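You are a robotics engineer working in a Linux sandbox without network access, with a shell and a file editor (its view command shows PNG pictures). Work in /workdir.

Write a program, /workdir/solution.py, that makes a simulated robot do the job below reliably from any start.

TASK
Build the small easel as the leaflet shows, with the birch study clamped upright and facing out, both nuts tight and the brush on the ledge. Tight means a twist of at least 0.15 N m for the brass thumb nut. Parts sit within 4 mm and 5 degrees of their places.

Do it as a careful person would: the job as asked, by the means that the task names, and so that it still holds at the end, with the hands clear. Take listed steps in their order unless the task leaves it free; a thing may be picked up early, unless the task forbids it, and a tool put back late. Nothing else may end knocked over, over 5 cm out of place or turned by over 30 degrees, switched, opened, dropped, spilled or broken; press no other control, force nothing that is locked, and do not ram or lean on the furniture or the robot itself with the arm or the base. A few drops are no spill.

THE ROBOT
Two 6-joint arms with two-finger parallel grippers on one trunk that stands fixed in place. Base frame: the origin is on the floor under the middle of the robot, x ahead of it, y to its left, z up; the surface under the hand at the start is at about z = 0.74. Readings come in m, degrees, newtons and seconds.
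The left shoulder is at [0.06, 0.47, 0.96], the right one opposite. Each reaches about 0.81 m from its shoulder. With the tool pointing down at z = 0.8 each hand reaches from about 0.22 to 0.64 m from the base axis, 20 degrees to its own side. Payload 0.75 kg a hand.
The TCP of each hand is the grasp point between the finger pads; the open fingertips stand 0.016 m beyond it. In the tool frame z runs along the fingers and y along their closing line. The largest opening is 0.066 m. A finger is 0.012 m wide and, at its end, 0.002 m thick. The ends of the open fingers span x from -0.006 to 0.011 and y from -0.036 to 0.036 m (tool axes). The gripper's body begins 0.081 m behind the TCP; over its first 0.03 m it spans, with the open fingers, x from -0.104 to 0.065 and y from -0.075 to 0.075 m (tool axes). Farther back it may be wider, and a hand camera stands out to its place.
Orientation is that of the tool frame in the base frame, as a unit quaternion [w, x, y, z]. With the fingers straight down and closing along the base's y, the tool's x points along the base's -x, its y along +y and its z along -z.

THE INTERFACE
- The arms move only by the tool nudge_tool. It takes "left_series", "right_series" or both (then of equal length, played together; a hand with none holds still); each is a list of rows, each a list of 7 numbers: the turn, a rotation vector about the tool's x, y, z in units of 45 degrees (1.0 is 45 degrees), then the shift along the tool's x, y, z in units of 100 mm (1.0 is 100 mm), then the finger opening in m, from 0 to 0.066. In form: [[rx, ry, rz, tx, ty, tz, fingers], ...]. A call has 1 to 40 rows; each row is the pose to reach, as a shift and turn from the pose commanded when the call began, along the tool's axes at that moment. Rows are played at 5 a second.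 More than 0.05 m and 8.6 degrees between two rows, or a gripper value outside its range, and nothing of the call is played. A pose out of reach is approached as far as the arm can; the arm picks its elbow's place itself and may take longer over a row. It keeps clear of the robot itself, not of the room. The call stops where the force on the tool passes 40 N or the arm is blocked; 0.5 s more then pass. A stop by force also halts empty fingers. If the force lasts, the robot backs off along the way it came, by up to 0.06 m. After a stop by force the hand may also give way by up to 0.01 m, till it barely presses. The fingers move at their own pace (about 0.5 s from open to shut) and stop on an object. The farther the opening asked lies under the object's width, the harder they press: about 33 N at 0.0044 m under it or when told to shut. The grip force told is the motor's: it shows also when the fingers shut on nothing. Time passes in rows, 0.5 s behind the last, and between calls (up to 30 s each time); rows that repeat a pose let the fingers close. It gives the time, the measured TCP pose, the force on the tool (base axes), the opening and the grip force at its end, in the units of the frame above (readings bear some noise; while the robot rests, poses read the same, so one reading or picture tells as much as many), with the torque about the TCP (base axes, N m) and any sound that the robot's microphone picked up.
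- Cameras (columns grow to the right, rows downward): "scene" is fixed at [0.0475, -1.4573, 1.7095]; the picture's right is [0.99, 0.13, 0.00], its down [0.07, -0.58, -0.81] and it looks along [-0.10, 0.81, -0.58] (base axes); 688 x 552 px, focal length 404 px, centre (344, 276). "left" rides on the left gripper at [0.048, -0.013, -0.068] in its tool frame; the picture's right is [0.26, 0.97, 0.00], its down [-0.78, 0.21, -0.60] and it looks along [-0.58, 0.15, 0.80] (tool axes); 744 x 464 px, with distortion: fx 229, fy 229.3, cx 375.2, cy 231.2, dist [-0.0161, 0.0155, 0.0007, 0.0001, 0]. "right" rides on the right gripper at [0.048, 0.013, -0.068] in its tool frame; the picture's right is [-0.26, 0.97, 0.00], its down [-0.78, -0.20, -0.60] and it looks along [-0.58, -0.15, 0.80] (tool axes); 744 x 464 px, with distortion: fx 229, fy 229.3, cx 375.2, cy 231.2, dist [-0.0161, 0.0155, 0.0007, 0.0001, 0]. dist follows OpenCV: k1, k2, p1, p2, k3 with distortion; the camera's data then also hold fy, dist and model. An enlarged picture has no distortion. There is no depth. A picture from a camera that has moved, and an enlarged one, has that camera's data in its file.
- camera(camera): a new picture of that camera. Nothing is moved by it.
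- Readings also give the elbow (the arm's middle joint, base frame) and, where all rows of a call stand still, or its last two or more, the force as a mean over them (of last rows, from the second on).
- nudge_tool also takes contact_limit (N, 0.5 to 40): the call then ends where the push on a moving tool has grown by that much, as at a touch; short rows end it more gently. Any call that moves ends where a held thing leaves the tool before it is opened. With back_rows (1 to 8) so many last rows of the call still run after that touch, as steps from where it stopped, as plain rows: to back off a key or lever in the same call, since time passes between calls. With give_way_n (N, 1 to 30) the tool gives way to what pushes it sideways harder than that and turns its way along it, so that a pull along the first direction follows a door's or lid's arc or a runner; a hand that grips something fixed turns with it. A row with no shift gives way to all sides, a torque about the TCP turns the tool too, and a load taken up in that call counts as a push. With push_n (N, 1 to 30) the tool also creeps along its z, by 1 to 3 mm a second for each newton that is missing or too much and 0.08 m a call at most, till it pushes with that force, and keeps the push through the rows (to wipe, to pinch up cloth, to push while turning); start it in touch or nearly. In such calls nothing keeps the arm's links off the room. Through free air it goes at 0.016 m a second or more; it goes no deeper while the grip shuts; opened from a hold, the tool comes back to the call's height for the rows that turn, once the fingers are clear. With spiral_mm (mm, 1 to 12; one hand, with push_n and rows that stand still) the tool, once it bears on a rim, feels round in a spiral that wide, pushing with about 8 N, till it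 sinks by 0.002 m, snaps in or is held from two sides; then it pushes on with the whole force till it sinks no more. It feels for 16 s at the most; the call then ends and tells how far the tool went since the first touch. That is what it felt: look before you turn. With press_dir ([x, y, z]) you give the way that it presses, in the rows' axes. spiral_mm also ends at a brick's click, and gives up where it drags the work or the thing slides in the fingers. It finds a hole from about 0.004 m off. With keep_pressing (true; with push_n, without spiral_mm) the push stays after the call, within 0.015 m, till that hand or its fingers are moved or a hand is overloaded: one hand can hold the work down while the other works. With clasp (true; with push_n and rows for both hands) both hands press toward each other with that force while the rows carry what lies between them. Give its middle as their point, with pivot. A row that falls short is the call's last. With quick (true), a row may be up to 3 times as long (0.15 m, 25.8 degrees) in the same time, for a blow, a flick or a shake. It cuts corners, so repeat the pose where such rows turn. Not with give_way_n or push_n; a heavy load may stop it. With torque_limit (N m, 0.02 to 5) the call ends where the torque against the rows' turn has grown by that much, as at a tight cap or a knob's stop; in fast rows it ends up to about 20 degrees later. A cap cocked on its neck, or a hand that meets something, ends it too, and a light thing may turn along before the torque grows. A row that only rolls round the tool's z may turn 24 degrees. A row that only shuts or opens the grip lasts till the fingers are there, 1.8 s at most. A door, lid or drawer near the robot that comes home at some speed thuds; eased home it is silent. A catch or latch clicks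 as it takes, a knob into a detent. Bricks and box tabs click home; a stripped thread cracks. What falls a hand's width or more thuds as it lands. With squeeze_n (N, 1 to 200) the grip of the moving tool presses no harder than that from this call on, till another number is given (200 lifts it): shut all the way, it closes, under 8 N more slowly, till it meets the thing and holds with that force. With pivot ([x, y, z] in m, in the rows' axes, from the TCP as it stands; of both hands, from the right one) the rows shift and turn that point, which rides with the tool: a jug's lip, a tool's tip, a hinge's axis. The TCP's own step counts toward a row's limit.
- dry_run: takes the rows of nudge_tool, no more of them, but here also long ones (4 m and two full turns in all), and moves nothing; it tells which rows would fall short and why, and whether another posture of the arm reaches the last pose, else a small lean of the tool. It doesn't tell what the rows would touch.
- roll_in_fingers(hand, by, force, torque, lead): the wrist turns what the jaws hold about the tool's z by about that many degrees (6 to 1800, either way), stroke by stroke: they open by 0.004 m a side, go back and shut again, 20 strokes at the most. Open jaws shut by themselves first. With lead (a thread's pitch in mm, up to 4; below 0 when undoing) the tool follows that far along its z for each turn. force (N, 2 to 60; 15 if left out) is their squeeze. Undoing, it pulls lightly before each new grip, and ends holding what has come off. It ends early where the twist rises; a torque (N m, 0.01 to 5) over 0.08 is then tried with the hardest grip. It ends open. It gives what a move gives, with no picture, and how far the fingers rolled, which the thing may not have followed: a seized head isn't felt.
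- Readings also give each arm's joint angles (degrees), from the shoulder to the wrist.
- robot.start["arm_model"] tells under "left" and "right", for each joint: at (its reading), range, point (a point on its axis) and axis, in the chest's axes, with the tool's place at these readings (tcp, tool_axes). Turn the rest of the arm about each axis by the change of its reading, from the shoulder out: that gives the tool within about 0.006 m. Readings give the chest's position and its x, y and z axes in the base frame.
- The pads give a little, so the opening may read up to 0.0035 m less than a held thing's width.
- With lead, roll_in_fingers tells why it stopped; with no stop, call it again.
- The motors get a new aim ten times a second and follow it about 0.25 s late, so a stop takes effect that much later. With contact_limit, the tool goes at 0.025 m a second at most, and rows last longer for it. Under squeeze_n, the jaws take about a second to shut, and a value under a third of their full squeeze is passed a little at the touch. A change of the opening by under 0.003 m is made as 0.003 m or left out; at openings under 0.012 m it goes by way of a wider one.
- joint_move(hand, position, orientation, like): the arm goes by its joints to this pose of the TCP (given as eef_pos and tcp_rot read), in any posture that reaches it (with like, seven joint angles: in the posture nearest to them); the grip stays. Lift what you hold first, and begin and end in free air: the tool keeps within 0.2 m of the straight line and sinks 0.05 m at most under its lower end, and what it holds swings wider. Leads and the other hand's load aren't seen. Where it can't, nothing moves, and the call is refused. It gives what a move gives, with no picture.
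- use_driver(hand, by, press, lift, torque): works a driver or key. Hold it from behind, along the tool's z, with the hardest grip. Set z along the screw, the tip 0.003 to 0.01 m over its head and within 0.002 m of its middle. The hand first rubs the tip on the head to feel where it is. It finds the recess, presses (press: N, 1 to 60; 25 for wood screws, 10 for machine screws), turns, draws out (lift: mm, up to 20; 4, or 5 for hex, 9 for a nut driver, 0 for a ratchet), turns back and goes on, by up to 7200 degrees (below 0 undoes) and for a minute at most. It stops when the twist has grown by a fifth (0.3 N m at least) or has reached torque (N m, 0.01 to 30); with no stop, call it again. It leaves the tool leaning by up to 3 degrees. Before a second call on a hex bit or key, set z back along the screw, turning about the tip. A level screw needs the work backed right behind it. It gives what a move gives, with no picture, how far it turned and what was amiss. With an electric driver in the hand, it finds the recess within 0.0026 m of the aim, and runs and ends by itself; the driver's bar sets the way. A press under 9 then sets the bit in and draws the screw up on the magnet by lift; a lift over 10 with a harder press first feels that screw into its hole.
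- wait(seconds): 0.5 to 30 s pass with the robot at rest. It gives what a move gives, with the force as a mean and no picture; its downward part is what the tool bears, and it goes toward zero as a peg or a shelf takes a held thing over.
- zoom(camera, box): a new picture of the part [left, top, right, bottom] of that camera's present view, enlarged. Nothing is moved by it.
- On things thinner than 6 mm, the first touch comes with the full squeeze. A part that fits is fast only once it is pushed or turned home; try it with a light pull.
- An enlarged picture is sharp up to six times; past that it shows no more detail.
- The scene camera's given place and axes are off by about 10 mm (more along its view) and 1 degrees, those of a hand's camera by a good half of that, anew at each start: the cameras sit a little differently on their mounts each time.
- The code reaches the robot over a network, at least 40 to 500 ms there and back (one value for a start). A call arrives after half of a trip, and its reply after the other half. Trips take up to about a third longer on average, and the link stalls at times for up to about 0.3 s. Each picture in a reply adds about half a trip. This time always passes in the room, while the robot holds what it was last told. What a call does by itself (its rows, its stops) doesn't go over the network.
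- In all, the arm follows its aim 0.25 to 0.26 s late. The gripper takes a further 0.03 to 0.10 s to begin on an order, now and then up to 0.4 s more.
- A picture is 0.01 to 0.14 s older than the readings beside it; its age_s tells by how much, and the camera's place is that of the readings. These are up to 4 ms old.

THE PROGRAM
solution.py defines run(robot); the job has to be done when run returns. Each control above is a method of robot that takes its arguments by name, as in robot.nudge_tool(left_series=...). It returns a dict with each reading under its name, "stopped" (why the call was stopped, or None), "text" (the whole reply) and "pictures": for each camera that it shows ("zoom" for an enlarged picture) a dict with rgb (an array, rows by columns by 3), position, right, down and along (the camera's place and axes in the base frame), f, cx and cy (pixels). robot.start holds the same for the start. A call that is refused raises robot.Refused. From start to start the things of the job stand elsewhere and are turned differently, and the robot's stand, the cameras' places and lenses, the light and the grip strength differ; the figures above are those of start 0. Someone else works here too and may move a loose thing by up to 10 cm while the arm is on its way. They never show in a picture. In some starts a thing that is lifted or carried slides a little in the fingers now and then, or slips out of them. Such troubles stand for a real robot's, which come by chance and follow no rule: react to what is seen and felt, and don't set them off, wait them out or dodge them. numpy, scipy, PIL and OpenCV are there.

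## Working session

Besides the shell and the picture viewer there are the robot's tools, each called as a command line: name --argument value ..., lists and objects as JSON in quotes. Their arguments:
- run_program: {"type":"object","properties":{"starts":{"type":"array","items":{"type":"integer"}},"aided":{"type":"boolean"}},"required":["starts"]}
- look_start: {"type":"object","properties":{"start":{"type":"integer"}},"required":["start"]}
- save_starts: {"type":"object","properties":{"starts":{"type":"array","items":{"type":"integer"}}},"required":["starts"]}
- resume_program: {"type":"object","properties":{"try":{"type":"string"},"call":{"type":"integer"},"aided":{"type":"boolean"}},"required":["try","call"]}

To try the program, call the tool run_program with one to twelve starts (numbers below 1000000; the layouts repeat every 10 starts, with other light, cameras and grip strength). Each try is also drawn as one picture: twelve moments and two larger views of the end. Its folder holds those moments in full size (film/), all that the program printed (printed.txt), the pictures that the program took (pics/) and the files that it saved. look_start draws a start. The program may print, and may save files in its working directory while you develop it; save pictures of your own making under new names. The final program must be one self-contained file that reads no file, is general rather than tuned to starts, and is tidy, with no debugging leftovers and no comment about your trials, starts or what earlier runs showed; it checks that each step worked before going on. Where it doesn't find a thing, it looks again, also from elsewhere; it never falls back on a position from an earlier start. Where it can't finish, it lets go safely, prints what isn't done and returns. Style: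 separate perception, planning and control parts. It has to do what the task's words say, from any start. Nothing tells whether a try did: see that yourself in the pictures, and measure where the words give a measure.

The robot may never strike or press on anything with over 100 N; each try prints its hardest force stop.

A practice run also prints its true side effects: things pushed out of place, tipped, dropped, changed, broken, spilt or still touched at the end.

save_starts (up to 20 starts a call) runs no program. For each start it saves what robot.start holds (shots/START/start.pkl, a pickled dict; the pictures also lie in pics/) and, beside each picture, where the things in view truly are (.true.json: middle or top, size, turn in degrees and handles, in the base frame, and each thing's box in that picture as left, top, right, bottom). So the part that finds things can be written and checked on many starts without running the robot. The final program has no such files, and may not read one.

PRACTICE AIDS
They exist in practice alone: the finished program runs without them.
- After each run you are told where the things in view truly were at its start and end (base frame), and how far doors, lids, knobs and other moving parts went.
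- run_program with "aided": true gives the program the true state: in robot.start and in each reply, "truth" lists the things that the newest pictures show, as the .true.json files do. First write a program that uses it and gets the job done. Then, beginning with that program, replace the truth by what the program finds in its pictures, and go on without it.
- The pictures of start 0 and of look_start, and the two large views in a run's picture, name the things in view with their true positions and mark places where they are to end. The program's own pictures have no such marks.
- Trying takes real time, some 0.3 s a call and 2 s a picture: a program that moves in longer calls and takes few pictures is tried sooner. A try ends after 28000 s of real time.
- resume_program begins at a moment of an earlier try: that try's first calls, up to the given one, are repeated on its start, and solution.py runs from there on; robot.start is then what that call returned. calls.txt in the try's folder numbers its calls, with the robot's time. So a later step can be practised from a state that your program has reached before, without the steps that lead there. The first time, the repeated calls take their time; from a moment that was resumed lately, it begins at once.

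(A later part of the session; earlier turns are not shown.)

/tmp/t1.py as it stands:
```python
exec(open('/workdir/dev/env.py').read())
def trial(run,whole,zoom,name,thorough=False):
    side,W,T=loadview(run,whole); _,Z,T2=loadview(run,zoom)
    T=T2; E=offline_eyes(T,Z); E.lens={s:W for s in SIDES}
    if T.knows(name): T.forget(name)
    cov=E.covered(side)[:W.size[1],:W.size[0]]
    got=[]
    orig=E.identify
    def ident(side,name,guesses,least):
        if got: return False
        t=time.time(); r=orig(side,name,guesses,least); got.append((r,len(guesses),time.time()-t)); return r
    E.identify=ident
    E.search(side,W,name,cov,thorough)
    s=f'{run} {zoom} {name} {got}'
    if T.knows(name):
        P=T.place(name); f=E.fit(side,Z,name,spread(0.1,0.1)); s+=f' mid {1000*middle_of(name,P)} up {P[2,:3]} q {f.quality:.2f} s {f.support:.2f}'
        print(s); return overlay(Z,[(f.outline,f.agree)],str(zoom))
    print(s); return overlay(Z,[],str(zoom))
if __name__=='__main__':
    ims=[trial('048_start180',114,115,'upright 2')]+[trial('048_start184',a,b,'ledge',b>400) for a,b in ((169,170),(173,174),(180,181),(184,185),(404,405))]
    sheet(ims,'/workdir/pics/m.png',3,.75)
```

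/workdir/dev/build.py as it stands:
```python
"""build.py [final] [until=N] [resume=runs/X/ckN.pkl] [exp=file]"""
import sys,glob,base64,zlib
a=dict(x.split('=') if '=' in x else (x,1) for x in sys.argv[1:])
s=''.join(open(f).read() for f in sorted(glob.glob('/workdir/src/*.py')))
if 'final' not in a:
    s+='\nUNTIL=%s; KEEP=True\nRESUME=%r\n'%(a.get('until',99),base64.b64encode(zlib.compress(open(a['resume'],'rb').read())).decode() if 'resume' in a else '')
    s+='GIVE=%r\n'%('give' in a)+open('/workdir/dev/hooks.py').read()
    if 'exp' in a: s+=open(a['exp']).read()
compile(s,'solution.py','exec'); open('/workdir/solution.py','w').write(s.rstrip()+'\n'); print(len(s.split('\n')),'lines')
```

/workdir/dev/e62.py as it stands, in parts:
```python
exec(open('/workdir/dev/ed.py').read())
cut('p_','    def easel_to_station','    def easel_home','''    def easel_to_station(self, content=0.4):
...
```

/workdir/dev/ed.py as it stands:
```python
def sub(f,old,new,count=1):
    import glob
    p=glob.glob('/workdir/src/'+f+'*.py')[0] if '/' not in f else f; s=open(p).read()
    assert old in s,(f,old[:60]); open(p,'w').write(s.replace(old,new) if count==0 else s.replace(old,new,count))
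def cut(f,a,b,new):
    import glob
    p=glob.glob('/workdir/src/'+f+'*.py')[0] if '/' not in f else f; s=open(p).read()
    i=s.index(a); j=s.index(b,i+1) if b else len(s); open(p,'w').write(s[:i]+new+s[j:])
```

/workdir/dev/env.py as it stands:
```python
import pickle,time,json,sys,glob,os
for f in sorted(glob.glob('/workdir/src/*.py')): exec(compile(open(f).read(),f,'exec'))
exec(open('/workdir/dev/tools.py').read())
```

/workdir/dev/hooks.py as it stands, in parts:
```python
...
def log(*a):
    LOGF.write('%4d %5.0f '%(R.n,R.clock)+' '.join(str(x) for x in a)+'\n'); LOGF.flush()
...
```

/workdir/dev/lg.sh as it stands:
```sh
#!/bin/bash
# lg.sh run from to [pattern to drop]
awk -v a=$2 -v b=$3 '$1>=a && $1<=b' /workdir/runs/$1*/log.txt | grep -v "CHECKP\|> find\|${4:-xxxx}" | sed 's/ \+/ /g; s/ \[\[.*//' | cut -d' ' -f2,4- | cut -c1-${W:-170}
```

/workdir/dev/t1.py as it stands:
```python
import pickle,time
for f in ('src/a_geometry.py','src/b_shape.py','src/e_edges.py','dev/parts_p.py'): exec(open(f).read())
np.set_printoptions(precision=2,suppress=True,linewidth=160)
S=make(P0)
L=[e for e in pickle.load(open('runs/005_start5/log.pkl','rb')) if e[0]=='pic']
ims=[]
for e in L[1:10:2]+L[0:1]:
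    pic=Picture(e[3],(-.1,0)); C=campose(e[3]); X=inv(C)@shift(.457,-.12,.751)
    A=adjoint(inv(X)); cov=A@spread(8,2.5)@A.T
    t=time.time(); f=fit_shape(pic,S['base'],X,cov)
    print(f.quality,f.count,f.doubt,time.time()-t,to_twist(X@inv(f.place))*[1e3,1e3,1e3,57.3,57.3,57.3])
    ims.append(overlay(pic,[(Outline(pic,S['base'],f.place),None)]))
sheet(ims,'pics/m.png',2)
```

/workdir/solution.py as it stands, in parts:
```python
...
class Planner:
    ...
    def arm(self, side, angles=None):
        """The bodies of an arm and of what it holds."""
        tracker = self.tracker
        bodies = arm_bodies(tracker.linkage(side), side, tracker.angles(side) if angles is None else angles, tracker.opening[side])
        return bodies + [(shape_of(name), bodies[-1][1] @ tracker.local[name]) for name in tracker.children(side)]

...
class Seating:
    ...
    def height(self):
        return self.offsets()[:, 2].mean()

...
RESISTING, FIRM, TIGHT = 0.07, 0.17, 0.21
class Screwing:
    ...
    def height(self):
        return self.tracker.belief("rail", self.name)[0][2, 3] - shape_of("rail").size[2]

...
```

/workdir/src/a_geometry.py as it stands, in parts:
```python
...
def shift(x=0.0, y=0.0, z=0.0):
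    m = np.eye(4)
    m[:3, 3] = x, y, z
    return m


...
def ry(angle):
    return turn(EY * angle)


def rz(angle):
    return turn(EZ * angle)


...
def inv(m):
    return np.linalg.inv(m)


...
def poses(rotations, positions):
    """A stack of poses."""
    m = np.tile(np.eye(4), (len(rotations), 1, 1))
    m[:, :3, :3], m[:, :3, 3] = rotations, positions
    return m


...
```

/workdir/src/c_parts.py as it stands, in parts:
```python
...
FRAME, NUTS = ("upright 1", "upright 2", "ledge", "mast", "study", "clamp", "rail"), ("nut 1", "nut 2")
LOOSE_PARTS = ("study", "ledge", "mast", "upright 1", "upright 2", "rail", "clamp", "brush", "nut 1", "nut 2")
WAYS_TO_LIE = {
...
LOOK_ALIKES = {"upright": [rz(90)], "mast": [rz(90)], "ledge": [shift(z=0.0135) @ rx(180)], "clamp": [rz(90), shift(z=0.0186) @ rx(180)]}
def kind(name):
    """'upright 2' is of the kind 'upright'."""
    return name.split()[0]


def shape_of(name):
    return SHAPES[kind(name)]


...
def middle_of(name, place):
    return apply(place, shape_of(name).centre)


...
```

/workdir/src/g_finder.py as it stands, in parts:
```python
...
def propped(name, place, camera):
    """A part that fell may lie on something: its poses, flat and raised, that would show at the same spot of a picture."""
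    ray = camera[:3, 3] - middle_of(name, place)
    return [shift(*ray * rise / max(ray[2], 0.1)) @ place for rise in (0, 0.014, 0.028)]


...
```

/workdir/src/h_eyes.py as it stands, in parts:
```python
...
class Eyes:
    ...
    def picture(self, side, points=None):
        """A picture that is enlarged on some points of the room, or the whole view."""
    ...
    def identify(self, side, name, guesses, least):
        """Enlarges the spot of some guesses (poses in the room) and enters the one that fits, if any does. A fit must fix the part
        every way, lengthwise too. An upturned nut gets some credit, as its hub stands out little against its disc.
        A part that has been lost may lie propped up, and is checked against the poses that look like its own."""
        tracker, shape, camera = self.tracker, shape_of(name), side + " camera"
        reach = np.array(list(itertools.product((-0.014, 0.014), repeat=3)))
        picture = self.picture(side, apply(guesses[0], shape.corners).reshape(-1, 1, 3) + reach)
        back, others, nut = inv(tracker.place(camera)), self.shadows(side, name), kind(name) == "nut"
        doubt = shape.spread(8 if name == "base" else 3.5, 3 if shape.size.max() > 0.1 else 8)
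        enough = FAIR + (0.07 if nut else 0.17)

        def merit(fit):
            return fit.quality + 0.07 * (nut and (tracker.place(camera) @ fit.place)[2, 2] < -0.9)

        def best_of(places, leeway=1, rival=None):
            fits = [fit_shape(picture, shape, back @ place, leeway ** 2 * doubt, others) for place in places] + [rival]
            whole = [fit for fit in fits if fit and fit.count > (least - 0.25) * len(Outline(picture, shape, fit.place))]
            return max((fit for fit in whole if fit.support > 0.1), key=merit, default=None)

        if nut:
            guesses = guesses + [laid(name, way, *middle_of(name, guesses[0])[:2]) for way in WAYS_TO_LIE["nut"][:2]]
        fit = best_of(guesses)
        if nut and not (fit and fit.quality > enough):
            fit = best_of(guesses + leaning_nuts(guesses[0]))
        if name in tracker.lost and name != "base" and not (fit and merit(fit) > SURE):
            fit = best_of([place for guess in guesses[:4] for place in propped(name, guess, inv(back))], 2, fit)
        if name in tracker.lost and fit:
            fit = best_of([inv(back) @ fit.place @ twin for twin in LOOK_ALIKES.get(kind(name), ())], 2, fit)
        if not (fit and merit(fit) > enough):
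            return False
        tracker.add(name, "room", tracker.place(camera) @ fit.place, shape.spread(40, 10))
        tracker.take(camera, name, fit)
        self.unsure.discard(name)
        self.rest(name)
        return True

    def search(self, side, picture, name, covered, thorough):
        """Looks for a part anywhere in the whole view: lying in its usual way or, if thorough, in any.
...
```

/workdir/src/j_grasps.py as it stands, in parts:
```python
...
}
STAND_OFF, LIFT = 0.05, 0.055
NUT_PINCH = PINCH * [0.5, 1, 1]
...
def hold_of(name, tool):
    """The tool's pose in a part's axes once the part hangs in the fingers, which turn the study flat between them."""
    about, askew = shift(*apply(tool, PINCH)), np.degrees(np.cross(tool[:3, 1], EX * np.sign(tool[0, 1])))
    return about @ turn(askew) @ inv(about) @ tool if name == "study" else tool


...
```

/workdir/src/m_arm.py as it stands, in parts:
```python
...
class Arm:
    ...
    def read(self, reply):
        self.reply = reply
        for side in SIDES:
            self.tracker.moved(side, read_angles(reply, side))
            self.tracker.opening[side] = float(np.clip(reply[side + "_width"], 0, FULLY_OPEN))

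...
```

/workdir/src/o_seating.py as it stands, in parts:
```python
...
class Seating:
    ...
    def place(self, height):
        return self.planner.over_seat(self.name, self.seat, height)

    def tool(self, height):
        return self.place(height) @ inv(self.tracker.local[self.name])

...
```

```bash
cd /workdir && cat > /tmp/e2.py <<'E'
exec(open('dev/ed.py').read())
sub('g_','''    """A part that fell may lie on something: its poses, flat and raised, that would show at the same spot of a picture."""
    ray = camera[:3, 3] - middle_of(name, place)
    return [shift(*ray * rise / max(ray[2], 0.1)) @ place for rise in (0, 0.014, 0.028)]
''','''    """A part that fell may lie or lean on something: its poses that would show at the same spot of a picture."""
    ray, middle = camera[:3, 3] - middle_of(name, place), shift(*shape_of(name).centre)
    return [shift(*ray * rise / max(ray[2], 0.1)) @ place @ middle @ ry(tilt) @ inv(middle)
            for rise, tilt in ((0, 0), (0.014, 0), (0.028, 0), (0.014, 30), (0.014, -30))]
''')
sub('h_','''        if name in tracker.lost and fit:
            fit = best_of([inv(back) @ fit.place @ twin for twin in LOOK_ALIKES.get(kind(name), ())], 2, fit)
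''','''        for leeway in (2, 0.5) if name in tracker.lost and fit else ():
            fit = best_of([inv(back) @ fit.place @ twin for twin in LOOK_ALIKES.get(kind(name), ())], leeway, fit)
''')
E
python /tmp/e2.py && python /tmp/t1.py
```

```text
048_start180 115 upright 2 [(True, 3, 1.3759064674377441)] mid [386.75  20.18 766.59] up [-0.04  1.   -0.09] q 0.87 s 0.05
048_start184 170 ledge [(True, 3, 2.179042100906372)] mid [390.51 -95.49 776.36] up [0.57 0.   0.82] q 0.88 s 0.75
048_start184 174 ledge [(True, 3, 2.0548512935638428)] mid [390.3  -95.26 776.42] up [0.57 0.   0.82] q 0.87 s 0.74
048_start184 181 ledge [(True, 3, 2.844930648803711)] mid [390.31 -95.59 776.34] up [0.56 0.   0.83] q 0.94 s 0.91
048_start184 185 ledge [(True, 3, 2.0645103454589844)] mid [390.35 -95.69 775.82] up [0.57 0.   0.82] q 0.90 s 0.77
048_start184 405 ledge [(True, 8, 3.1566007137298584)] mid [391.63 -96.53 776.57] up [0.57 0.   0.82] q 0.91 s 0.82
```

View /workdir/pics/m.png

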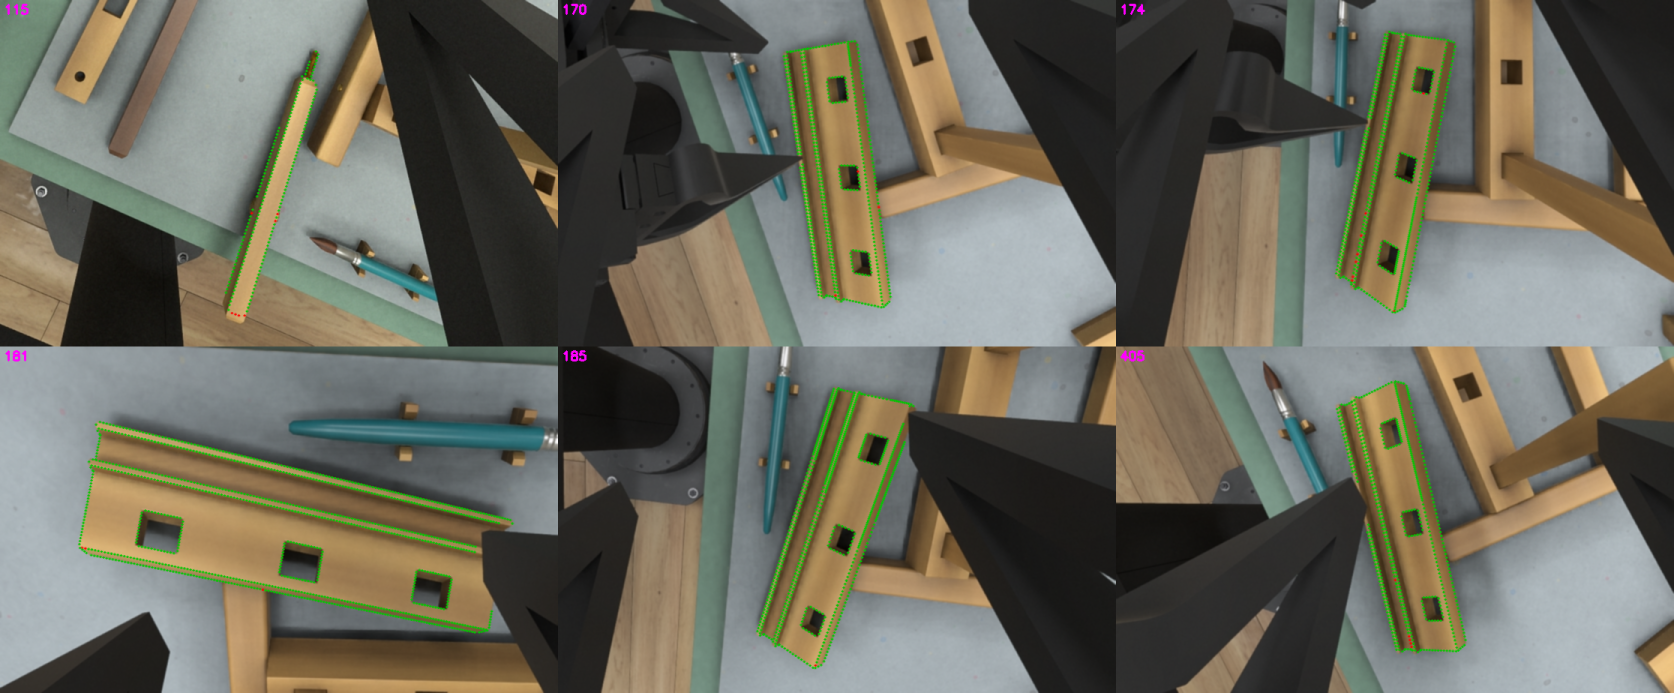

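```bash
cd /workdir && grep -n "opening\[" src/m_arm.py && grep -n "hold_of" src/*.py && grep -n '"upright", "mast"' src/*.py && sed -n '/def grip/,/def holds/p' src/m_arm.py
```

```text
92:            self.tracker.opening[side] = float(np.clip(reply[side + "_width"], 0, FULLY_OPEN))
185:        return self.fingers == 0 and self.tracker.opening[self.side] > 0.003
192:        return self.tracker.opening[self.side]
src/j_grasps.py:111:def hold_of(name, tool):
src/n_skills.py:155:        hold = hold_of(name, grasp.poses[0])
src/h_eyes.py:88:        if parent == "base" and kind(name) in ("upright", "mast"):
src/h_eyes.py:101:        if kind(name) in ("upright", "mast") and self.tracker.parent.get(name) == "room" and abs(self.tracker.place(name)[2, 2]) < 0.5:
src/j_grasps.py:73:    if part in ("upright", "mast"):
    def grip(self, opening):
        """Opens the fingers so far, or shuts them. Gives the opening that they then have."""
        before, self.fingers = self.fingers, float(np.clip(opening, 0, FULLY_OPEN))
        if self.fingers != before:
            self.play([self.command] * 2)
        return self.tracker.opening[self.side]
```

```bash
cd /workdir && cat > /tmp/e3.py <<'E'
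exec(open('dev/ed.py').read())
sub('j_','''def hold_of(name, tool):
    """The tool's pose in a part's axes once the part hangs in the fingers, which turn the study flat between them."""
''','''def hold_of(name, tool, opening):
    """The tool's pose in a part's axes once the part hangs in the fingers. They turn the study flat between them,
    and their opening tells whether a post's narrow side has been taken for its wide one, or the other way round."""
    if kind(name) in POSTS and abs(opening + PAD_GIVE - (0.016 if abs(tool[1, 1]) > 0.7 else 0.018)) < 0.0005:
        return rz(90) @ tool
''')
sub('j_','''STAND_OFF, LIFT = 0.05, 0.055''','''STAND_OFF, LIFT, PAD_GIVE = 0.05, 0.055, 0.001''')
sub('j_','''    if part in ("upright", "mast"):''','''    if part in POSTS:''')
sub('h_','''kind(name) in ("upright", "mast"):''','''kind(name) in POSTS:''')
sub('h_','''kind(name) in ("upright", "mast") and''','''kind(name) in POSTS and''')
sub('c_','''LOOSE_PARTS = (''','''POSTS = ("upright", "mast")
LOOSE_PARTS = (''')
sub('n_','hold_of(name, grasp.poses[0])','hold_of(name, grasp.poses[0], self.tracker.opening[side])')
sub('h_','''        every way, lengthwise too. An upturned nut gets some credit, as its hub stands out little against its disc.
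        A part that has been lost may lie propped up, and is checked against the poses that look like its own."""''',
'''        every way, lengthwise too. A part that has been lost may lie propped up, and is checked against the poses that look like its own."""''')
sub('h_','''            return fit.quality + 0.07 * (nut and (tracker.place(camera) @ fit.place)[2, 2] < -0.9)
''','''            """An upturned nut gets credit, as its hub stands out little against its disc. An upturned ledge has too few edges to miss."""
            return fit.quality + {"nut": 0.07, "ledge": -0.06}.get(kind(name), 0) * ((inv(back) @ fit.place)[2, 2] < -0.75)
''')
E
python /tmp/e3.py && python dev/lint.py; grep -n "POSTS\b" src/*.py | cut -c1-140; python /tmp/t1.py; ls runs/048_start180/ck0{09,10,11}*.pkl runs/048_start184/ck01[456]*.pkl
```

```text
lines 2961 longest 145
src/c_parts.py:95:POSTS = ("upright", "mast")
src/h_eyes.py:88:        if parent == "base" and kind(name) in POSTS:
src/h_eyes.py:101:        if kind(name) in POSTS and self.tracker.parent.get(name) == "room" and abs(self.tracker.place(name)[2, 2]) < 0.5:
src/j_grasps.py:9:HALF_TURNS, BOTH_POSTS = [np.eye(4), rz(180)], (POST_GAP, -POST_GAP)
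src/j_grasps.py:12:    "upright": Fitting([shift(0, y, -SOCKET_DEPTH) for y in BOTH_POSTS], [SOCKET_DEPTH], [0], 0.002, 0, 0.055, HALF_TURNS
src/j_grasps.py:13:    "ledge": Fitting([np.eye(4)], [0.201, 0.175], BOTH_POSTS, 0.0028, 0, 0.226, [np.eye(4)], 0.11),
src/j_grasps.py:17:    "rail": Fitting([shift(z=0.175)], [0.045, 0.026], BOTH_POSTS, 0.0018, 0, 0.07, HALF_TURNS, 0.045),
src/j_grasps.py:18:    "nut": Fitting([shift(0, y, 0.189) for y in BOTH_POSTS], [0.005], [0], 0.0014, 0.007, 0.03, [rz(a) for a in range(0, 
src/j_grasps.py:19:    "brush": Fitting([shift(-0.0305, 0, 0.0189)], [0.008], BOTH_POSTS, 0.002, 0.016, 0.049, [ry(a) for a in range(0, 360,
src/j_grasps.py:73:    if part in POSTS:
src/j_grasps.py:114:    if kind(name) in POSTS and abs(opening + PAD_GIVE - (0.016 if abs(tool[1, 1]) > 0.7 else 0.018)) < 0.0005:
048_start180 115 upright 2 [(True, 3, 1.3929030895233154)] mid [386.75  20.18 766.59] up [-0.04  1.   -0.09] q 0.87 s 0.05
048_start184 170 ledge [(True, 3, 2.400418519973755)] mid [390.51 -95.49 776.36] up [0.57 0.   0.82] q 0.88 s 0.75
048_start184 174 ledge [(True, 3, 2.208794593811035)] mid [390.3  -95.26 776.42] up [0.57 0.   0.82] q 0.87 s 0.74
048_start184 181 ledge [(True, 3, 2.943720817565918)] mid [390.31 -95.59 776.34] up [0.56 0.   0.83] q 0.94 s 0.91
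048_start184 185 ledge [(True, 3, 2.1773931980133057)] mid [390.35 -95.69 775.82] up [0.57 0.   0.82] q 0.90 s 0.77
048_start184 405 ledge [(True, 8, 3.397972345352173)] mid [391.63 -96.53 776.57] up [0.57 0.   0.82] q 0.91 s 0.82
runs/048_start180/ck0098.pkl
runs/048_start180/ck0106.pkl
runs/048_start180/ck0118.pkl
runs/048_start184/ck0145.pkl
runs/048_start184/ck0155.pkl
runs/048_start184/ck0163.pkl
```

```bash
cd /workdir && python dev/build.py give until=5 resume=runs/048_start180/ck0118.pkl
```

```text
3085 lines
```

resume_program --try "048_start180" --call 118

```text
start 180: the program ran to its end; ended at 327 s after 77 calls; force stops 0; side effects: none; picture: runs/049_start180/film.png
truly, at the start (base frame, m): easel upright middle [0.475, 0.051, 0.759], turned -92.0 degrees; easel upright middle [0.485, 0.109, 0.759], turned -88.0 degrees; easel mast middle [0.465, 0.157, 0.759], turned -89.0 degrees; easel ledge middle [0.463, -0.33, 0.761], turned -179.0 degrees; birch study middle [0.625, -0.375, 0.813], turned -90.0 degrees; easel clamp block middle [0.565, -0.442, 0.763], turned 113.0 degrees; easel head rail middle [0.46, 0.212, 0.758], turned -1.0 degrees; sable brush middle [0.345, -0.12, 0.765], turned -112.0 degrees; brass thumb nut middle [0.629, 0.217, 0.759], turned -128.0 degrees; brass thumb nut middle [0.621, 0.068, 0.759], turned -179.0 degrees; easel base middle [0.507, -0.12, 0.774], turned -90.0 degrees; easel work board middle [0.49, -0.12, 0.759], turned -90.0 degrees; folded painting t-shirt middle [0.47, 0.415, 0.771], turned -89.0 degrees; folded painting t-shirt middle [0.48, 0.419, 0.75], turned -91.0 degrees
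truly, at the end (base frame, m): easel upright middle [0.499, -0.05, 0.878], turned -90.0 degrees; easel upright middle [0.501, -0.19, 0.878], turned -90.0 degrees; easel mast middle [0.465, 0.157, 0.759], turned -89.0 degrees; easel ledge middle [0.463, -0.33, 0.761], turned -179.0 degrees; birch study middle [0.625, -0.375, 0.813], turned -90.0 degrees; easel clamp block middle [0.565, -0.442, 0.763], turned 113.0 degrees; easel head rail middle [0.46, 0.212, 0.758], turned -1.0 degrees; sable brush middle [0.345, -0.12, 0.765], turned -108.0 degrees; brass thumb nut middle [0.629, 0.217, 0.759], turned -128.0 degrees; brass thumb nut middle [0.348, 0.011, 0.759], turned 97.0 degrees; easel base middle [0.507, -0.12, 0.774], turned -90.0 degrees; easel work board middle [0.49, -0.12, 0.759], turned -90.0 degrees; easel leaflet middle [0.857, -0.085, 0.873], turned -83.0 degrees; folded painting t-shirt middle [0.47, 0.415, 0.771], turned -89.0 degrees; folded painting t-shirt middle [0.48, 0.419, 0.75], turned -91.0 degrees
Trying again: the right arm cannot reach that far
Trying again: the upright 2 does not show from the hand
Trying again: the upright 2 does not show from the hand
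calls 195 clock 326.2 real 124 cpu 7
```

```bash
cd /workdir && W=160 dev/lg.sh 049_start180 118 200 'move ' | cut -c1-160 | head -70; python dev/build.py give until=6 resume=runs/048_start184/ck0163.pkl
```

```text
118 STEP 4
118 PLAN upright 2 [right,pinch[ 0. 0. 105.] z[1. 0. 0.] y[-0. -1. 0.],seat 1.3] [ 51. 36. 116. -121. 63. -24.]
118 > reach_for right upright 2 pinch[ 0. 0. 105.] z[1. 0. 0.] y[-0. -1. 0.]
118 > park left
120 grip right 31.0 -> 31.0 0.1
122 grip right 31.0 -> 31.0 0.0
123 see 123 right base 0.82/47 upright 2 0.86/253/s0.20
123 TROUBLE the right arm cannot reach that far
124 see 124 left base 0.86/265
124 PLAN upright 2 [left,pinch[ 0. 0. 125.] z[1. 0. 0.3] y[-0. -1. 0.],hand over 1.1] [-23. 21. 113. -72. 80. 8.]
124 > reach_for left upright 2 pinch[ 0. 0. 125.] z[1. 0. 0.3] y[-0. -1. 0.]
124 > park right
126 grip left 31.0 -> 31.0 0.1
127 grip left 31.0 -> 31.0 0.0
128 see 128 left base 0.94/213 BAD-upright 2 0.88/253/s0.15
128 > visit upright 2
128 > watch left [0.4 0. 0.8] [upright 2]
130 see 130 left base 0.80/350 upright 2 0.79/360
130 TROUBLE the upright 2 does not show from the hand
131 see 131 left base 0.80/528
131 PLAN upright 2 [right,pinch[ 0. 0. 125.] z[1. 0. 0.3] y[0. 1. 0.],seat 1.8] [ 51. 41. 115. -129. 79. 161.]
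131 > reach_for right upright 2 pinch[ 0. 0. 125.] z[1. 0. 0.3] y[0. 1. 0.]
131 > park left
133 grip right 31.0 -> 31.0 0.2
134 see 134 right base 0.65/128 BAD-upright 2 0.54/178
134 > visit upright 2
134 > watch left [0.4 0. 0.8] [upright 2]
136 see 136 left base 0.89/367 upright 2 0.82/308
136 TROUBLE the upright 2 does not show from the hand
137 see 137 left base 0.88/390
137 PLAN upright 2 [right,pinch[ 0. 0. 65.] z[1. 0. 0.] y[0. 1. 0.],seat 1.1] [ 52. 41. 116. -123. 66. 160.]
137 > reach_for right upright 2 pinch[ 0. 0. 65.] z[1. 0. 0.] y[0. 1. 0.]
138 grip right 31.0 -> 31.0 0.1
139 see 139 right base 0.89/86 upright 2 0.76/216
142 see 142 right base 0.79/71 BAD-upright 2 0.63/182/s0.06
144 grip right 0.0 -> 15.2 21.9
146 see 146 right base 0.79/83 upright 2 0.79/166
146 PLAN upright 2 [right,pinch[ 0.4 10.1 62.4] z[-0. 1. 0.1] y[-1. -0. 0.],hand over 0.6] [ 64. 30. 80. -42. 65. 60.]
146 > hand_over right upright 2 hand over 0.6
148 see 148 right base 0.82/393 upright 2 0.82/167
148 > reach_for left upright 2 pinch[ 0. 0. 125.] z[ 1. 0. -0.3] y[ 0. -1. 0.]
149 grip left 31.0 -> 31.0 0.1
150 see 150 left base 0.82/55 upright 2 0.81/165
152 see 152 left upright 2 0.81/159
154 see 154 left base 1.00/25 upright 2 0.96/180
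157 grip left 0.0 -> 17.1 21.8
157 > let_go right
159 grip right 28.2 -> 28.2 0.1
161 see 161 left base 0.97/55 upright 2 0.94/125
161 PLAN upright 2 [left,pinch[ 0.1 -0.1 125. ] z[ 1. -0. -0.3] y[-0. -1. -0.],hand over 0.6] [-29. 39. 65. -47. 90. -57.]
161 > hand_over left upright 2 hand over 0.6
163 see 163 left base 0.92/262 upright 2 0.76/134
163 > reach_for right upright 2 pinch[ 0. 0. 165.] z[-0.5 0. -0.9] y[ 0. -1. -0.]
165 grip right 31.0 -> 31.2 0.1
166 see 166 right base 0.99/25 upright 2 0.75/217
168 see 168 right upright 2 0.76/228
171 see 171 right upright 2 0.83/212
173 grip right 0.0 -> 17.1 22.1
173 > let_go left
175 grip left 30.1 -> 30.1 0.2
177 see 177 right upright 2 0.77/189
177 PLAN upright 2 [right,pinch[ 1.1 -0. 164.9] z[-0.5 0. -0.8] y[-0. -1. -0.],seat 0.0] [ 37. 25. 80. -16. 58. 43.]
178 > watch left [ 0.5 -0.2 0.8] [upright 2,base]
180 see 180 right base 0.94/174 upright 2 0.82/185
181 see 181 left base 0.76/364 upright 2 0.93/346
181 * upright 2 offs [ 0.8 0.2 53.1] turn [ 0.4 0.3 -1.2] doubt 0.49 pinch [ 0.5 -0. 165.2] z [-30.1 -0.6 -48.7]
181 > line_up 0.0350
183 see 183 right base 0.95/196 upright 2 0.80/186
184 see 184 left base 0.71/429 upright 2 0.93/194
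184 * upright 2 offs [-0.9 -0.6 35.4] turn [ 0.4 -0.1 -0.3] doubt 0.45 pinch [ 0.5 -0.1 165.3] z [-30.1 -0.7 -48.7]
3085 lines
```

resume_program --try "048_start184" --call 163

```text
start 184: the program ran to its end; ended at 398 s after 73 calls; force stops 0; side effects: none; picture: runs/050_start184/film.png
truly, at the start (base frame, m): easel upright middle [0.475, 0.151, 0.759], turned -92.0 degrees; easel upright middle [0.485, 0.209, 0.759], turned -88.0 degrees; easel mast middle [0.465, 0.257, 0.759], turned -89.0 degrees; easel ledge middle [0.337, -0.31, 0.761], turned -93.0 degrees; birch study middle [0.625, -0.275, 0.813], turned -90.0 degrees; easel clamp block middle [0.572, -0.311, 0.763], turned 15.0 degrees; easel head rail middle [0.443, 0.327, 0.758], turned 178.0 degrees; sable brush middle [0.345, -0.02, 0.765], turned -106.0 degrees; brass thumb nut middle [0.634, 0.204, 0.759], turned -67.0 degrees; brass thumb nut middle [0.661, 0.132, 0.759], turned 148.0 degrees; easel base middle [0.507, -0.02, 0.774], turned -90.0 degrees; easel work board middle [0.49, -0.02, 0.759], turned -90.0 degrees; folded painting t-shirt middle [0.47, 0.515, 0.771], turned -89.0 degrees; folded painting t-shirt middle [0.48, 0.519, 0.75], turned -91.0 degrees
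truly, at the end (base frame, m): easel upright middle [0.502, -0.09, 0.878], turned 90.0 degrees; easel upright middle [0.501, 0.049, 0.878], turned -90.0 degrees; easel mast middle [0.465, 0.257, 0.759], turned -89.0 degrees; easel ledge middle [0.472, -0.02, 0.807], turned -90.0 degrees; birch study middle [0.625, -0.275, 0.813], turned -90.0 degrees; easel clamp block middle [0.572, -0.311, 0.763], turned 15.0 degrees; easel head rail middle [0.443, 0.327, 0.758], turned 178.0 degrees; sable brush middle [0.345, -0.02, 0.765], turned -115.0 degrees; brass thumb nut middle [0.634, 0.204, 0.759], turned -67.0 degrees; brass thumb nut middle [0.661, 0.132, 0.759], turned 148.0 degrees; easel base middle [0.508, -0.02, 0.774], turned -90.0 degrees; easel work board middle [0.49, -0.02, 0.759], turned -90.0 degrees; folded painting t-shirt middle [0.47, 0.515, 0.771], turned -89.0 degrees; folded painting t-shirt middle [0.48, 0.519, 0.75], turned -91.0 degrees; easel leaflet middle [0.857, -0.085, 0.873], turned -102.0 degrees
Trying again: there is no way to handle the ledge
calls 236 clock 396.7 real 141 cpu 27
```

```bash
cd /workdir && cp -r src backup/src_20 && cat > /tmp/s.py <<'E'
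import glob,re,collections
c=collections.Counter(); n=0
for d in sorted(glob.glob('runs/0[34]*_start*')):
    try: L=open(d+'/log.txt').read().splitlines()
    except: continue
    if not L or not L[0].split()[0] in ('0','1'): continue
    n+=1; cur=None
    for l in L:
        m=re.search(r'PLAN (\w+)',l)
        if m: cur=m.group(1)
        if 'left the tool' in l: c[cur]+=1; print(d[5:],cur,l.split()[0], 'STEP 18' in '\n'.join(L))
print(n,c)
E
python /tmp/s.py | tail -60; head -c 1500 runs/048_start186/calls.txt; grep -n -i "roll_in\|torque" runs/048_start186/calls.txt | tail -8 | cut -c1-300
```

```text
031_start41 nut 698 False
031_start41 nut 743 False
032_start50 rail 405 True
032_start50 rail 425 True
032_start51 ledge 186 True
032_start57 ledge 148 True
033_start61 nut 88 True
033_start61 ledge 222 True
033_start63 nut 448 True
033_start65 clamp 346 True
033_start65 rail 404 True
033_start65 nut 663 True
033_start66 mast 188 True
033_start66 nut 482 True
034_start70 nut 685 True
034_start73 drag 924 True
034_start74 clamp 313 True
034_start74 nut 523 True
034_start77 rail 388 True
034_start77 rail 411 True
034_start77 nut 685 True
034_start78 nut 710 True
036_start85 clamp 330 True
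036_start85 nut 678 True
036_start87 nut 487 True
036_start89 nut 45 True
036_start89 upright 116 True
036_start96 mast 217 False
039_start106 upright 97 False
039_start115 nut 453 True
041_start122 nut 63 True
041_start122 nut 700 True
041_start127 upright 82 True
041_start128 nut 477 True
041_start129 upright 107 True
041_start136 study 243 True
041_start136 rail 385 True
041_start136 nut 710 True
043_start140 rail 374 True
043_start141 upright 132 True
043_start141 clamp 379 True
043_start142 upright 114 True
043_start143 nut 508 True
043_start143 nut 731 True
043_start144 upright 63 True
043_start145 rail 366 False
043_start145 rail 386 False
043_start145 nut 628 False
043_start145 nut 650 False
046_start163 nut 42 True
046_start166 ledge 124 True
046_start167 nut 502 True
046_start168 nut 510 True
048_start180 upright 99 False
048_start181 clamp 416 True
048_start182 upright 115 True
048_start184 upright 78 False
048_start184 ledge 156 False
048_start185 clamp 336 True
128 Counter({'nut': 28, 'upright': 10, 'rail': 9, 'clamp': 6, 'ledge': 5, 'mast': 3, 'drag': 1, 'study': 1})
1 0.8 s joint_move
2 2.0 s nudge_tool
3 2.1 s zoom
4 3.4 s nudge_tool
5 3.5 s zoom
6 4.4 s joint_move
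7 5.6 s nudge_tool
8 5.7 s zoom
9 7.0 s nudge_tool
10 7.1 s zoom
11 7.3 s zoom
12 7.9 s zoom
13 8.3 s zoom
14 8.8 s zoom
15 9.3 s zoom
16 17.9 s nudge_tool
17 18.1 s zoom
18 18.9 s zoom
19 19.8 s zoom
20 20.5 s zoom
21 21.0 s zoom
22 21.6 s zoom
23 22.3 s zoom
24 22.7 s zoom
25 26.3 s nudge_tool
26 26.4 s zoom
27 27.0 s zoom
28 27.8 s zoom
29 31.2 s nudge_tool
30 31.3 s zoom
31 36.4 s nudge_tool
32 36.5 s zoom
33 40.0 s nudge_tool
34 40.1 s zoom
35 45.7 s nudge_tool
36 45.8 s zoom
37 49.7 s nudge_tool
38 49.8 s zoom
39 50.3 s zoom
40 52.1 s nudge_tool
41 60.0 s nudge_tool
42 60.0 s zoom
43 61.8 s nudge_tool
44 61.9 s zoom
45 63.5 s nudge_tool
46 64.6 s nudge_tool
47 66.7 s nudge_tool
48 66.8 s zoom
49 72.8 s nudge_tool
50 81.8 s nudge_tool
51 83.0 s nudge_tool
52 83.1 s zoom
53 83.3 s zoom
54 85.1 s nudge_tool
55 85.2 s zoom
56 85.4 s zoom
57 90.9 s nudge_tool
58 91.9 s nudge_tool
59 92.0 s zoom
60 92.2 s zoom
61 92.5 s zoom
62 92.7 s zoom
63 92.9 s zoom
64 93.0 s zoom
65 93.2 s zoom
66 93.4 s zoom
67 93.6 s zoom
68 93.8 s zoom
69 94.0 s zoom
70 94.1 s zoom
71 95.4 s wait
72 95.5 s zoom
73 95.7 s zoom
74 95.9 s zoom
75 97.4 s nudge_tool
76 104.5 s nudge_tool
77 104.5 s zoom
78 104.7 s zoom
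79 106.5 s nudge_tool
80 106.5 s zoom
81 106.7 s zoom
82 108.2 s nudge_tool
83 108.3 s zoom
84 108.5 s zoom
85 109.9 s nudge_tool
86 110.0 s zoom
87 110.2 s zoom
88 112.3 s nudge_tool
89 11
```

View /workdir/runs/048_start186/film.png

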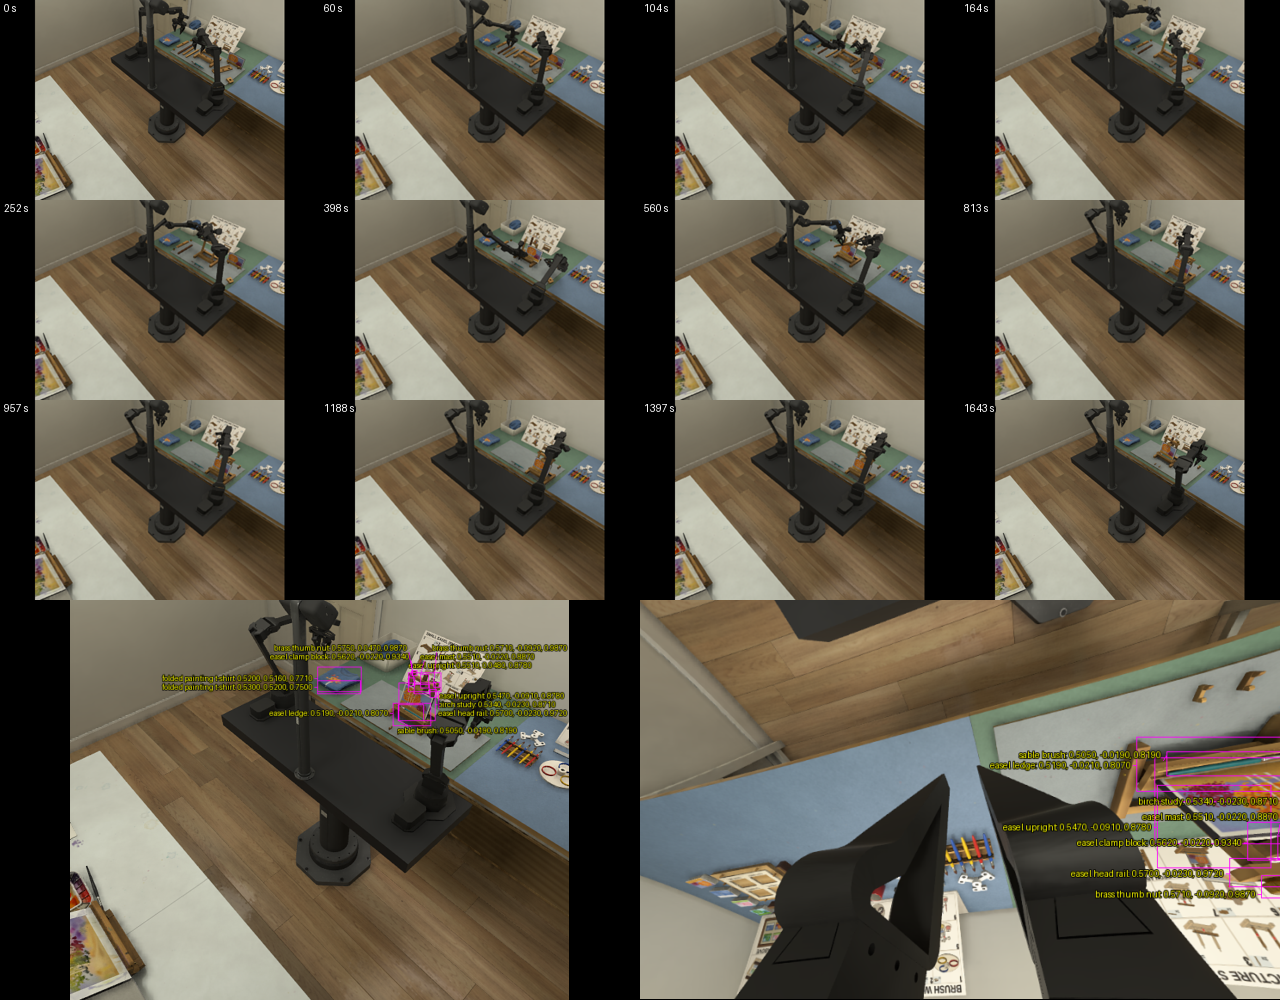

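```bash
cd /workdir && cat src/ob_screwing.py && sed -n 1,40p src/a_geometry.py && cat dev/build.py
```

```text
# ============================================================================
# CONTROL 5: turning a nut down on its stud
# ============================================================================

PITCH, STROKE = 0.001, 250
RESISTING, FIRM, TIGHT = 0.07, 0.17, 0.21


class Screwing:
    """Turns a nut that sits on its stud, stroke by stroke from straight above, till the wrist feels that it is tight."""

    def __init__(self, handling, name):
        self.handling, self.tracker, self.name = handling, handling.tracker, name
        self.post = handling.planner.posts(name, self.tracker.local[name])[0]
        self.arm = min(handling.arms.values(), key=lambda arm: (arm.fingers > 0, strain(arm.solve(self.rolls())).min()))
        self.side, self.idle, self.small_steps, self.firm_steps = self.arm.side, [0.06], 0, 0

    def axis(self):
        """A pose at the foot of the nut, with its z along the stud."""
        return pose(self.tracker.place(self.post), self.tracker.place(self.name)[:3, 3])

    def turned(self, tool, angles, lead=0.0):
        axis = self.axis()
        return np.array([axis @ rz(-angle) @ shift(z=-lead * angle / 360) @ inv(axis) @ tool for angle in angles])

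    def rolls(self):
        """The tool's poses all round the nut."""
        return self.turned(self.axis() @ shift(z=0.007) @ ry(180) @ shift(*-NUT_PINCH), np.arange(0, 360, 3))

    def first_tool(self):
        """The one in which a stroke begins."""
        tools = self.rolls()
        return tools[np.nan_to_num(np.abs(self.arm.solve(tools)[:, 5] + STROKE / 2), nan=np.inf).argmin()]

    def roll(self):
        return self.tracker.angles(self.side)[5]

    def height(self):
        return self.tracker.belief("rail", self.name)[0][2, 3] - shape_of("rail").size[2]

    def twist(self):
        """The torque of the wrist on the nut."""
        return -read_pose(self.arm.reply, self.side)[:3, 2] @ self.arm.reply[self.side + "_wrist_torque"]

    def sweep(self, tools, **options):
        path = self.arm.solve(tools)
        if not np.isfinite(path).all():
            raise Trouble(f"the {self.side} arm cannot turn the {self.name}")
        return self.arm.follow(path, FAST, free=False, **options)

    def stroke(self):
        """Turns the gripped nut as far as the wrist goes, in small steps where it resists. Tells whether it is tight.
        A weak grip slips round the nut before the twist is that high, so a firm twist that comes again and again also counts."""
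        first, width = self.arm.tool(), self.tracker.opening[self.side]
        ahead = np.arange(3, STROKE / 2 - self.roll(), 3)
        way = 3 * np.logical_and.accumulate(np.isfinite(self.arm.solve(self.turned(first, ahead).reshape(-1, 4, 4))[:, 0])).sum()
        turned = twist = 0
        while turned < way - 3 and self.tracker.opening[self.side] > width - 0.0018:
            step, limit = (3, {}) if self.small_steps else ((way - turned) / np.ceil((way - turned) / 90), {"torque_limit": 0.12})
            roll, angles = self.roll(), turned + np.linspace(0, step, 2 + int(step / 5))
            free = self.sweep(self.turned(first, angles, PITCH), force=-2 * self.axis()[:3, 2], **limit)
            turned += step if free else max(0, self.roll() - roll)
            before, twist = twist, self.twist() - np.median(self.idle)
            self.firm_steps += twist > FIRM
            if twist > TIGHT + 0.06 or before + twist > 2 * TIGHT or self.firm_steps > 4:
                return True
            self.small_steps = max(self.small_steps - 1, 4 * (not free or twist > RESISTING), 15 * (twist > FIRM))
            self.idle += [self.twist()] * (not self.small_steps and not self.firm_steps)
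        self.tracker.local[self.name] = self.tracker.local[self.name] @ shift(z=-PITCH * turned / 360)
        return False

    def inspect(self):
        eyes = self.handling.eyes
        if self.name not in eyes.look(self.side, ["rail", self.post, self.name], eyes.whole(self.name, 0.02), [self.post, self.name]):
            raise Trouble(f"the {self.name} is not seen on its stud")

    def regrip(self):
        """Opens the fingers, turns them back, and shuts them on the nut again."""
        arm = self.arm
        if self.tracker.opening[self.side] < NUT_WIDTH - 0.005:
            raise Trouble(f"the fingers have slid off the {self.name}")
        arm.relax()
        arm.grip(NUT_WIDTH + 0.012)
        self.sweep(self.turned(self.first_tool(), np.linspace(self.roll() + STROKE / 2, 0, 50)))
        self.inspect()
        if arm.settle(self.first_tool(), 0.0012) > 0.003 or abs(arm.grip(0) - NUT_WIDTH) > 0.002:
            raise Trouble(f"the fingers did not close on the {self.name}")

    def run(self):
        self.handling.make_way(self.side, self.rolls()[::10])
        if self.arm.fingers > 0:
            self.handling.close_on(self.side, self.name, Grasps([inv(self.tracker.place(self.name)) @ self.first_tool()], [NUT_WIDTH], [0]))
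        for _ in range(18):
            if self.stroke():
                self.handling.let_go(self.side)
                self.tracker.loosen(self.name, spread((0.3, 0.3, 1.5), 0.3))
                self.inspect()
                if self.height() < 0.0036:
                    return
                break
            self.regrip()
        raise Trouble(f"the {self.name} does not go down its thread")


"""Builds the small easel, clamps the study in it, tightens both nuts and lays the brush on the ledge.

Perception fits models of the parts to the edges in the hand cameras' pictures, and tracks them together with the arms' errors.
Planning chooses grasps, hand-overs, viewpoints and free ways. Control moves the soft arms, seats parts, drags them and turns the nuts.
The job takes the leaflet's steps in order, checks each one, and tries again where it did not work.
"""
import collections
import contextlib
import copy
import functools
import itertools

import cv2
import numpy as np
from scipy.sparse import coo_matrix
from scipy.sparse.csgraph import dijkstra
from scipy.spatial import cKDTree
from scipy.spatial.transform import Rotation

# ============================================================================
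# GEOMETRY. Lengths are in metres and angles in degrees. A pose is a 4 x 4
# matrix. A twist is (shift, rotation vector in radians) in the pose's own axes.
# ============================================================================

EX, EY, EZ = np.eye(3)


def unit(v):
    v = np.asarray(v, float)
    return v / np.maximum(np.linalg.norm(v, axis=-1, keepdims=True), 1e-12)


def shift(x=0.0, y=0.0, z=0.0):
    m = np.eye(4)
    m[:3, 3] = x, y, z
    return m


def pose(rotation, position):
    m = np.eye(4)
"""build.py [final] [until=N] [resume=runs/X/ckN.pkl] [exp=file]"""
import sys,glob,base64,zlib
a=dict(x.split('=') if '=' in x else (x,1) for x in sys.argv[1:])
s=''.join(open(f).read() for f in sorted(glob.glob('/workdir/src/*.py')))
if 'final' not in a:
    s+='\nUNTIL=%s; KEEP=True\nRESUME=%r\n'%(a.get('until',99),base64.b64encode(zlib.compress(open(a['resume'],'rb').read())).decode() if 'resume' in a else '')
    s+='GIVE=%r\n'%('give' in a)+open('/workdir/dev/hooks.py').read()
    if 'exp' in a: s+=open(a['exp']).read()
compile(s,'solution.py','exec'); open('/workdir/solution.py','w').write(s.rstrip()+'\n'); print(len(s.split('\n')),'lines')
```

```bash
cd /workdir && cat > /tmp/e4.py <<'E'
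exec(open('dev/ed.py').read())
sub('ob_','''self.small_steps, self.firm_steps = self.arm.side, [0.06], 0, 0''','''self.small_steps, self.firm_steps, self.hardest = self.arm.side, [0.06], 0, 0, 0.0''')
sub('ob_','''            self.firm_steps += twist > FIRM
''','''            self.firm_steps, self.hardest = self.firm_steps + (twist > FIRM), max(self.hardest, twist)
''')
sub('ob_','''                if self.height() < 0.0036:
''','''                if self.height() < 0.0036:
                    print(f"The {self.name} is down on the rail and tightened with {self.hardest:.2f} N m")
''')
E
python /tmp/e4.py && python dev/lint.py && python dev/build.py final && grep -n -i -E "print\(|open\(|debug|todo|start [0-9]|earlier|trial|pickle|imwrite|truth" solution.py | cut -c1-170; python -c "import solution; print('ok')"; cp solution.py backup/final_1.py; cp -r src backup/src_21
```

```text
lines 2962 longest 145
2963 lines
689:        trials = rng.normal(size=(2500, 6)) * 1.2
690:        trials[0] = 0
695:            at = np.clip(np.rint(trials @ basis.T), -reach, reach).astype(int) + reach
696:            value = table[np.arange(len(rows)), at].mean(axis=1) - 0.004 * (trials ** 2).sum(axis=1)
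698:            moves, leaders = trials[order] @ basis.T, []
702:                leaders.append(trials[order[first]])
709:            trials = (np.array(leaders)[:, None] + noise).reshape(-1, 6)
944:def footprint(part, way, yaw):
971:            score = cv2.filter2D(plane, -1, footprint(part, number, yaw), borderType=cv2.BORDER_CONSTANT)
2683:                    print(f"The {self.name} is down on the rail and tightened with {self.hardest:.2f} N m")
2738:                print("Trying again:", trouble)
2913:            print("Not done:", trouble)
2952:        print("Not in place or not tight:", ", ".join(missing) or "nothing")
2961:        print("Not done:", trouble)
ok
```

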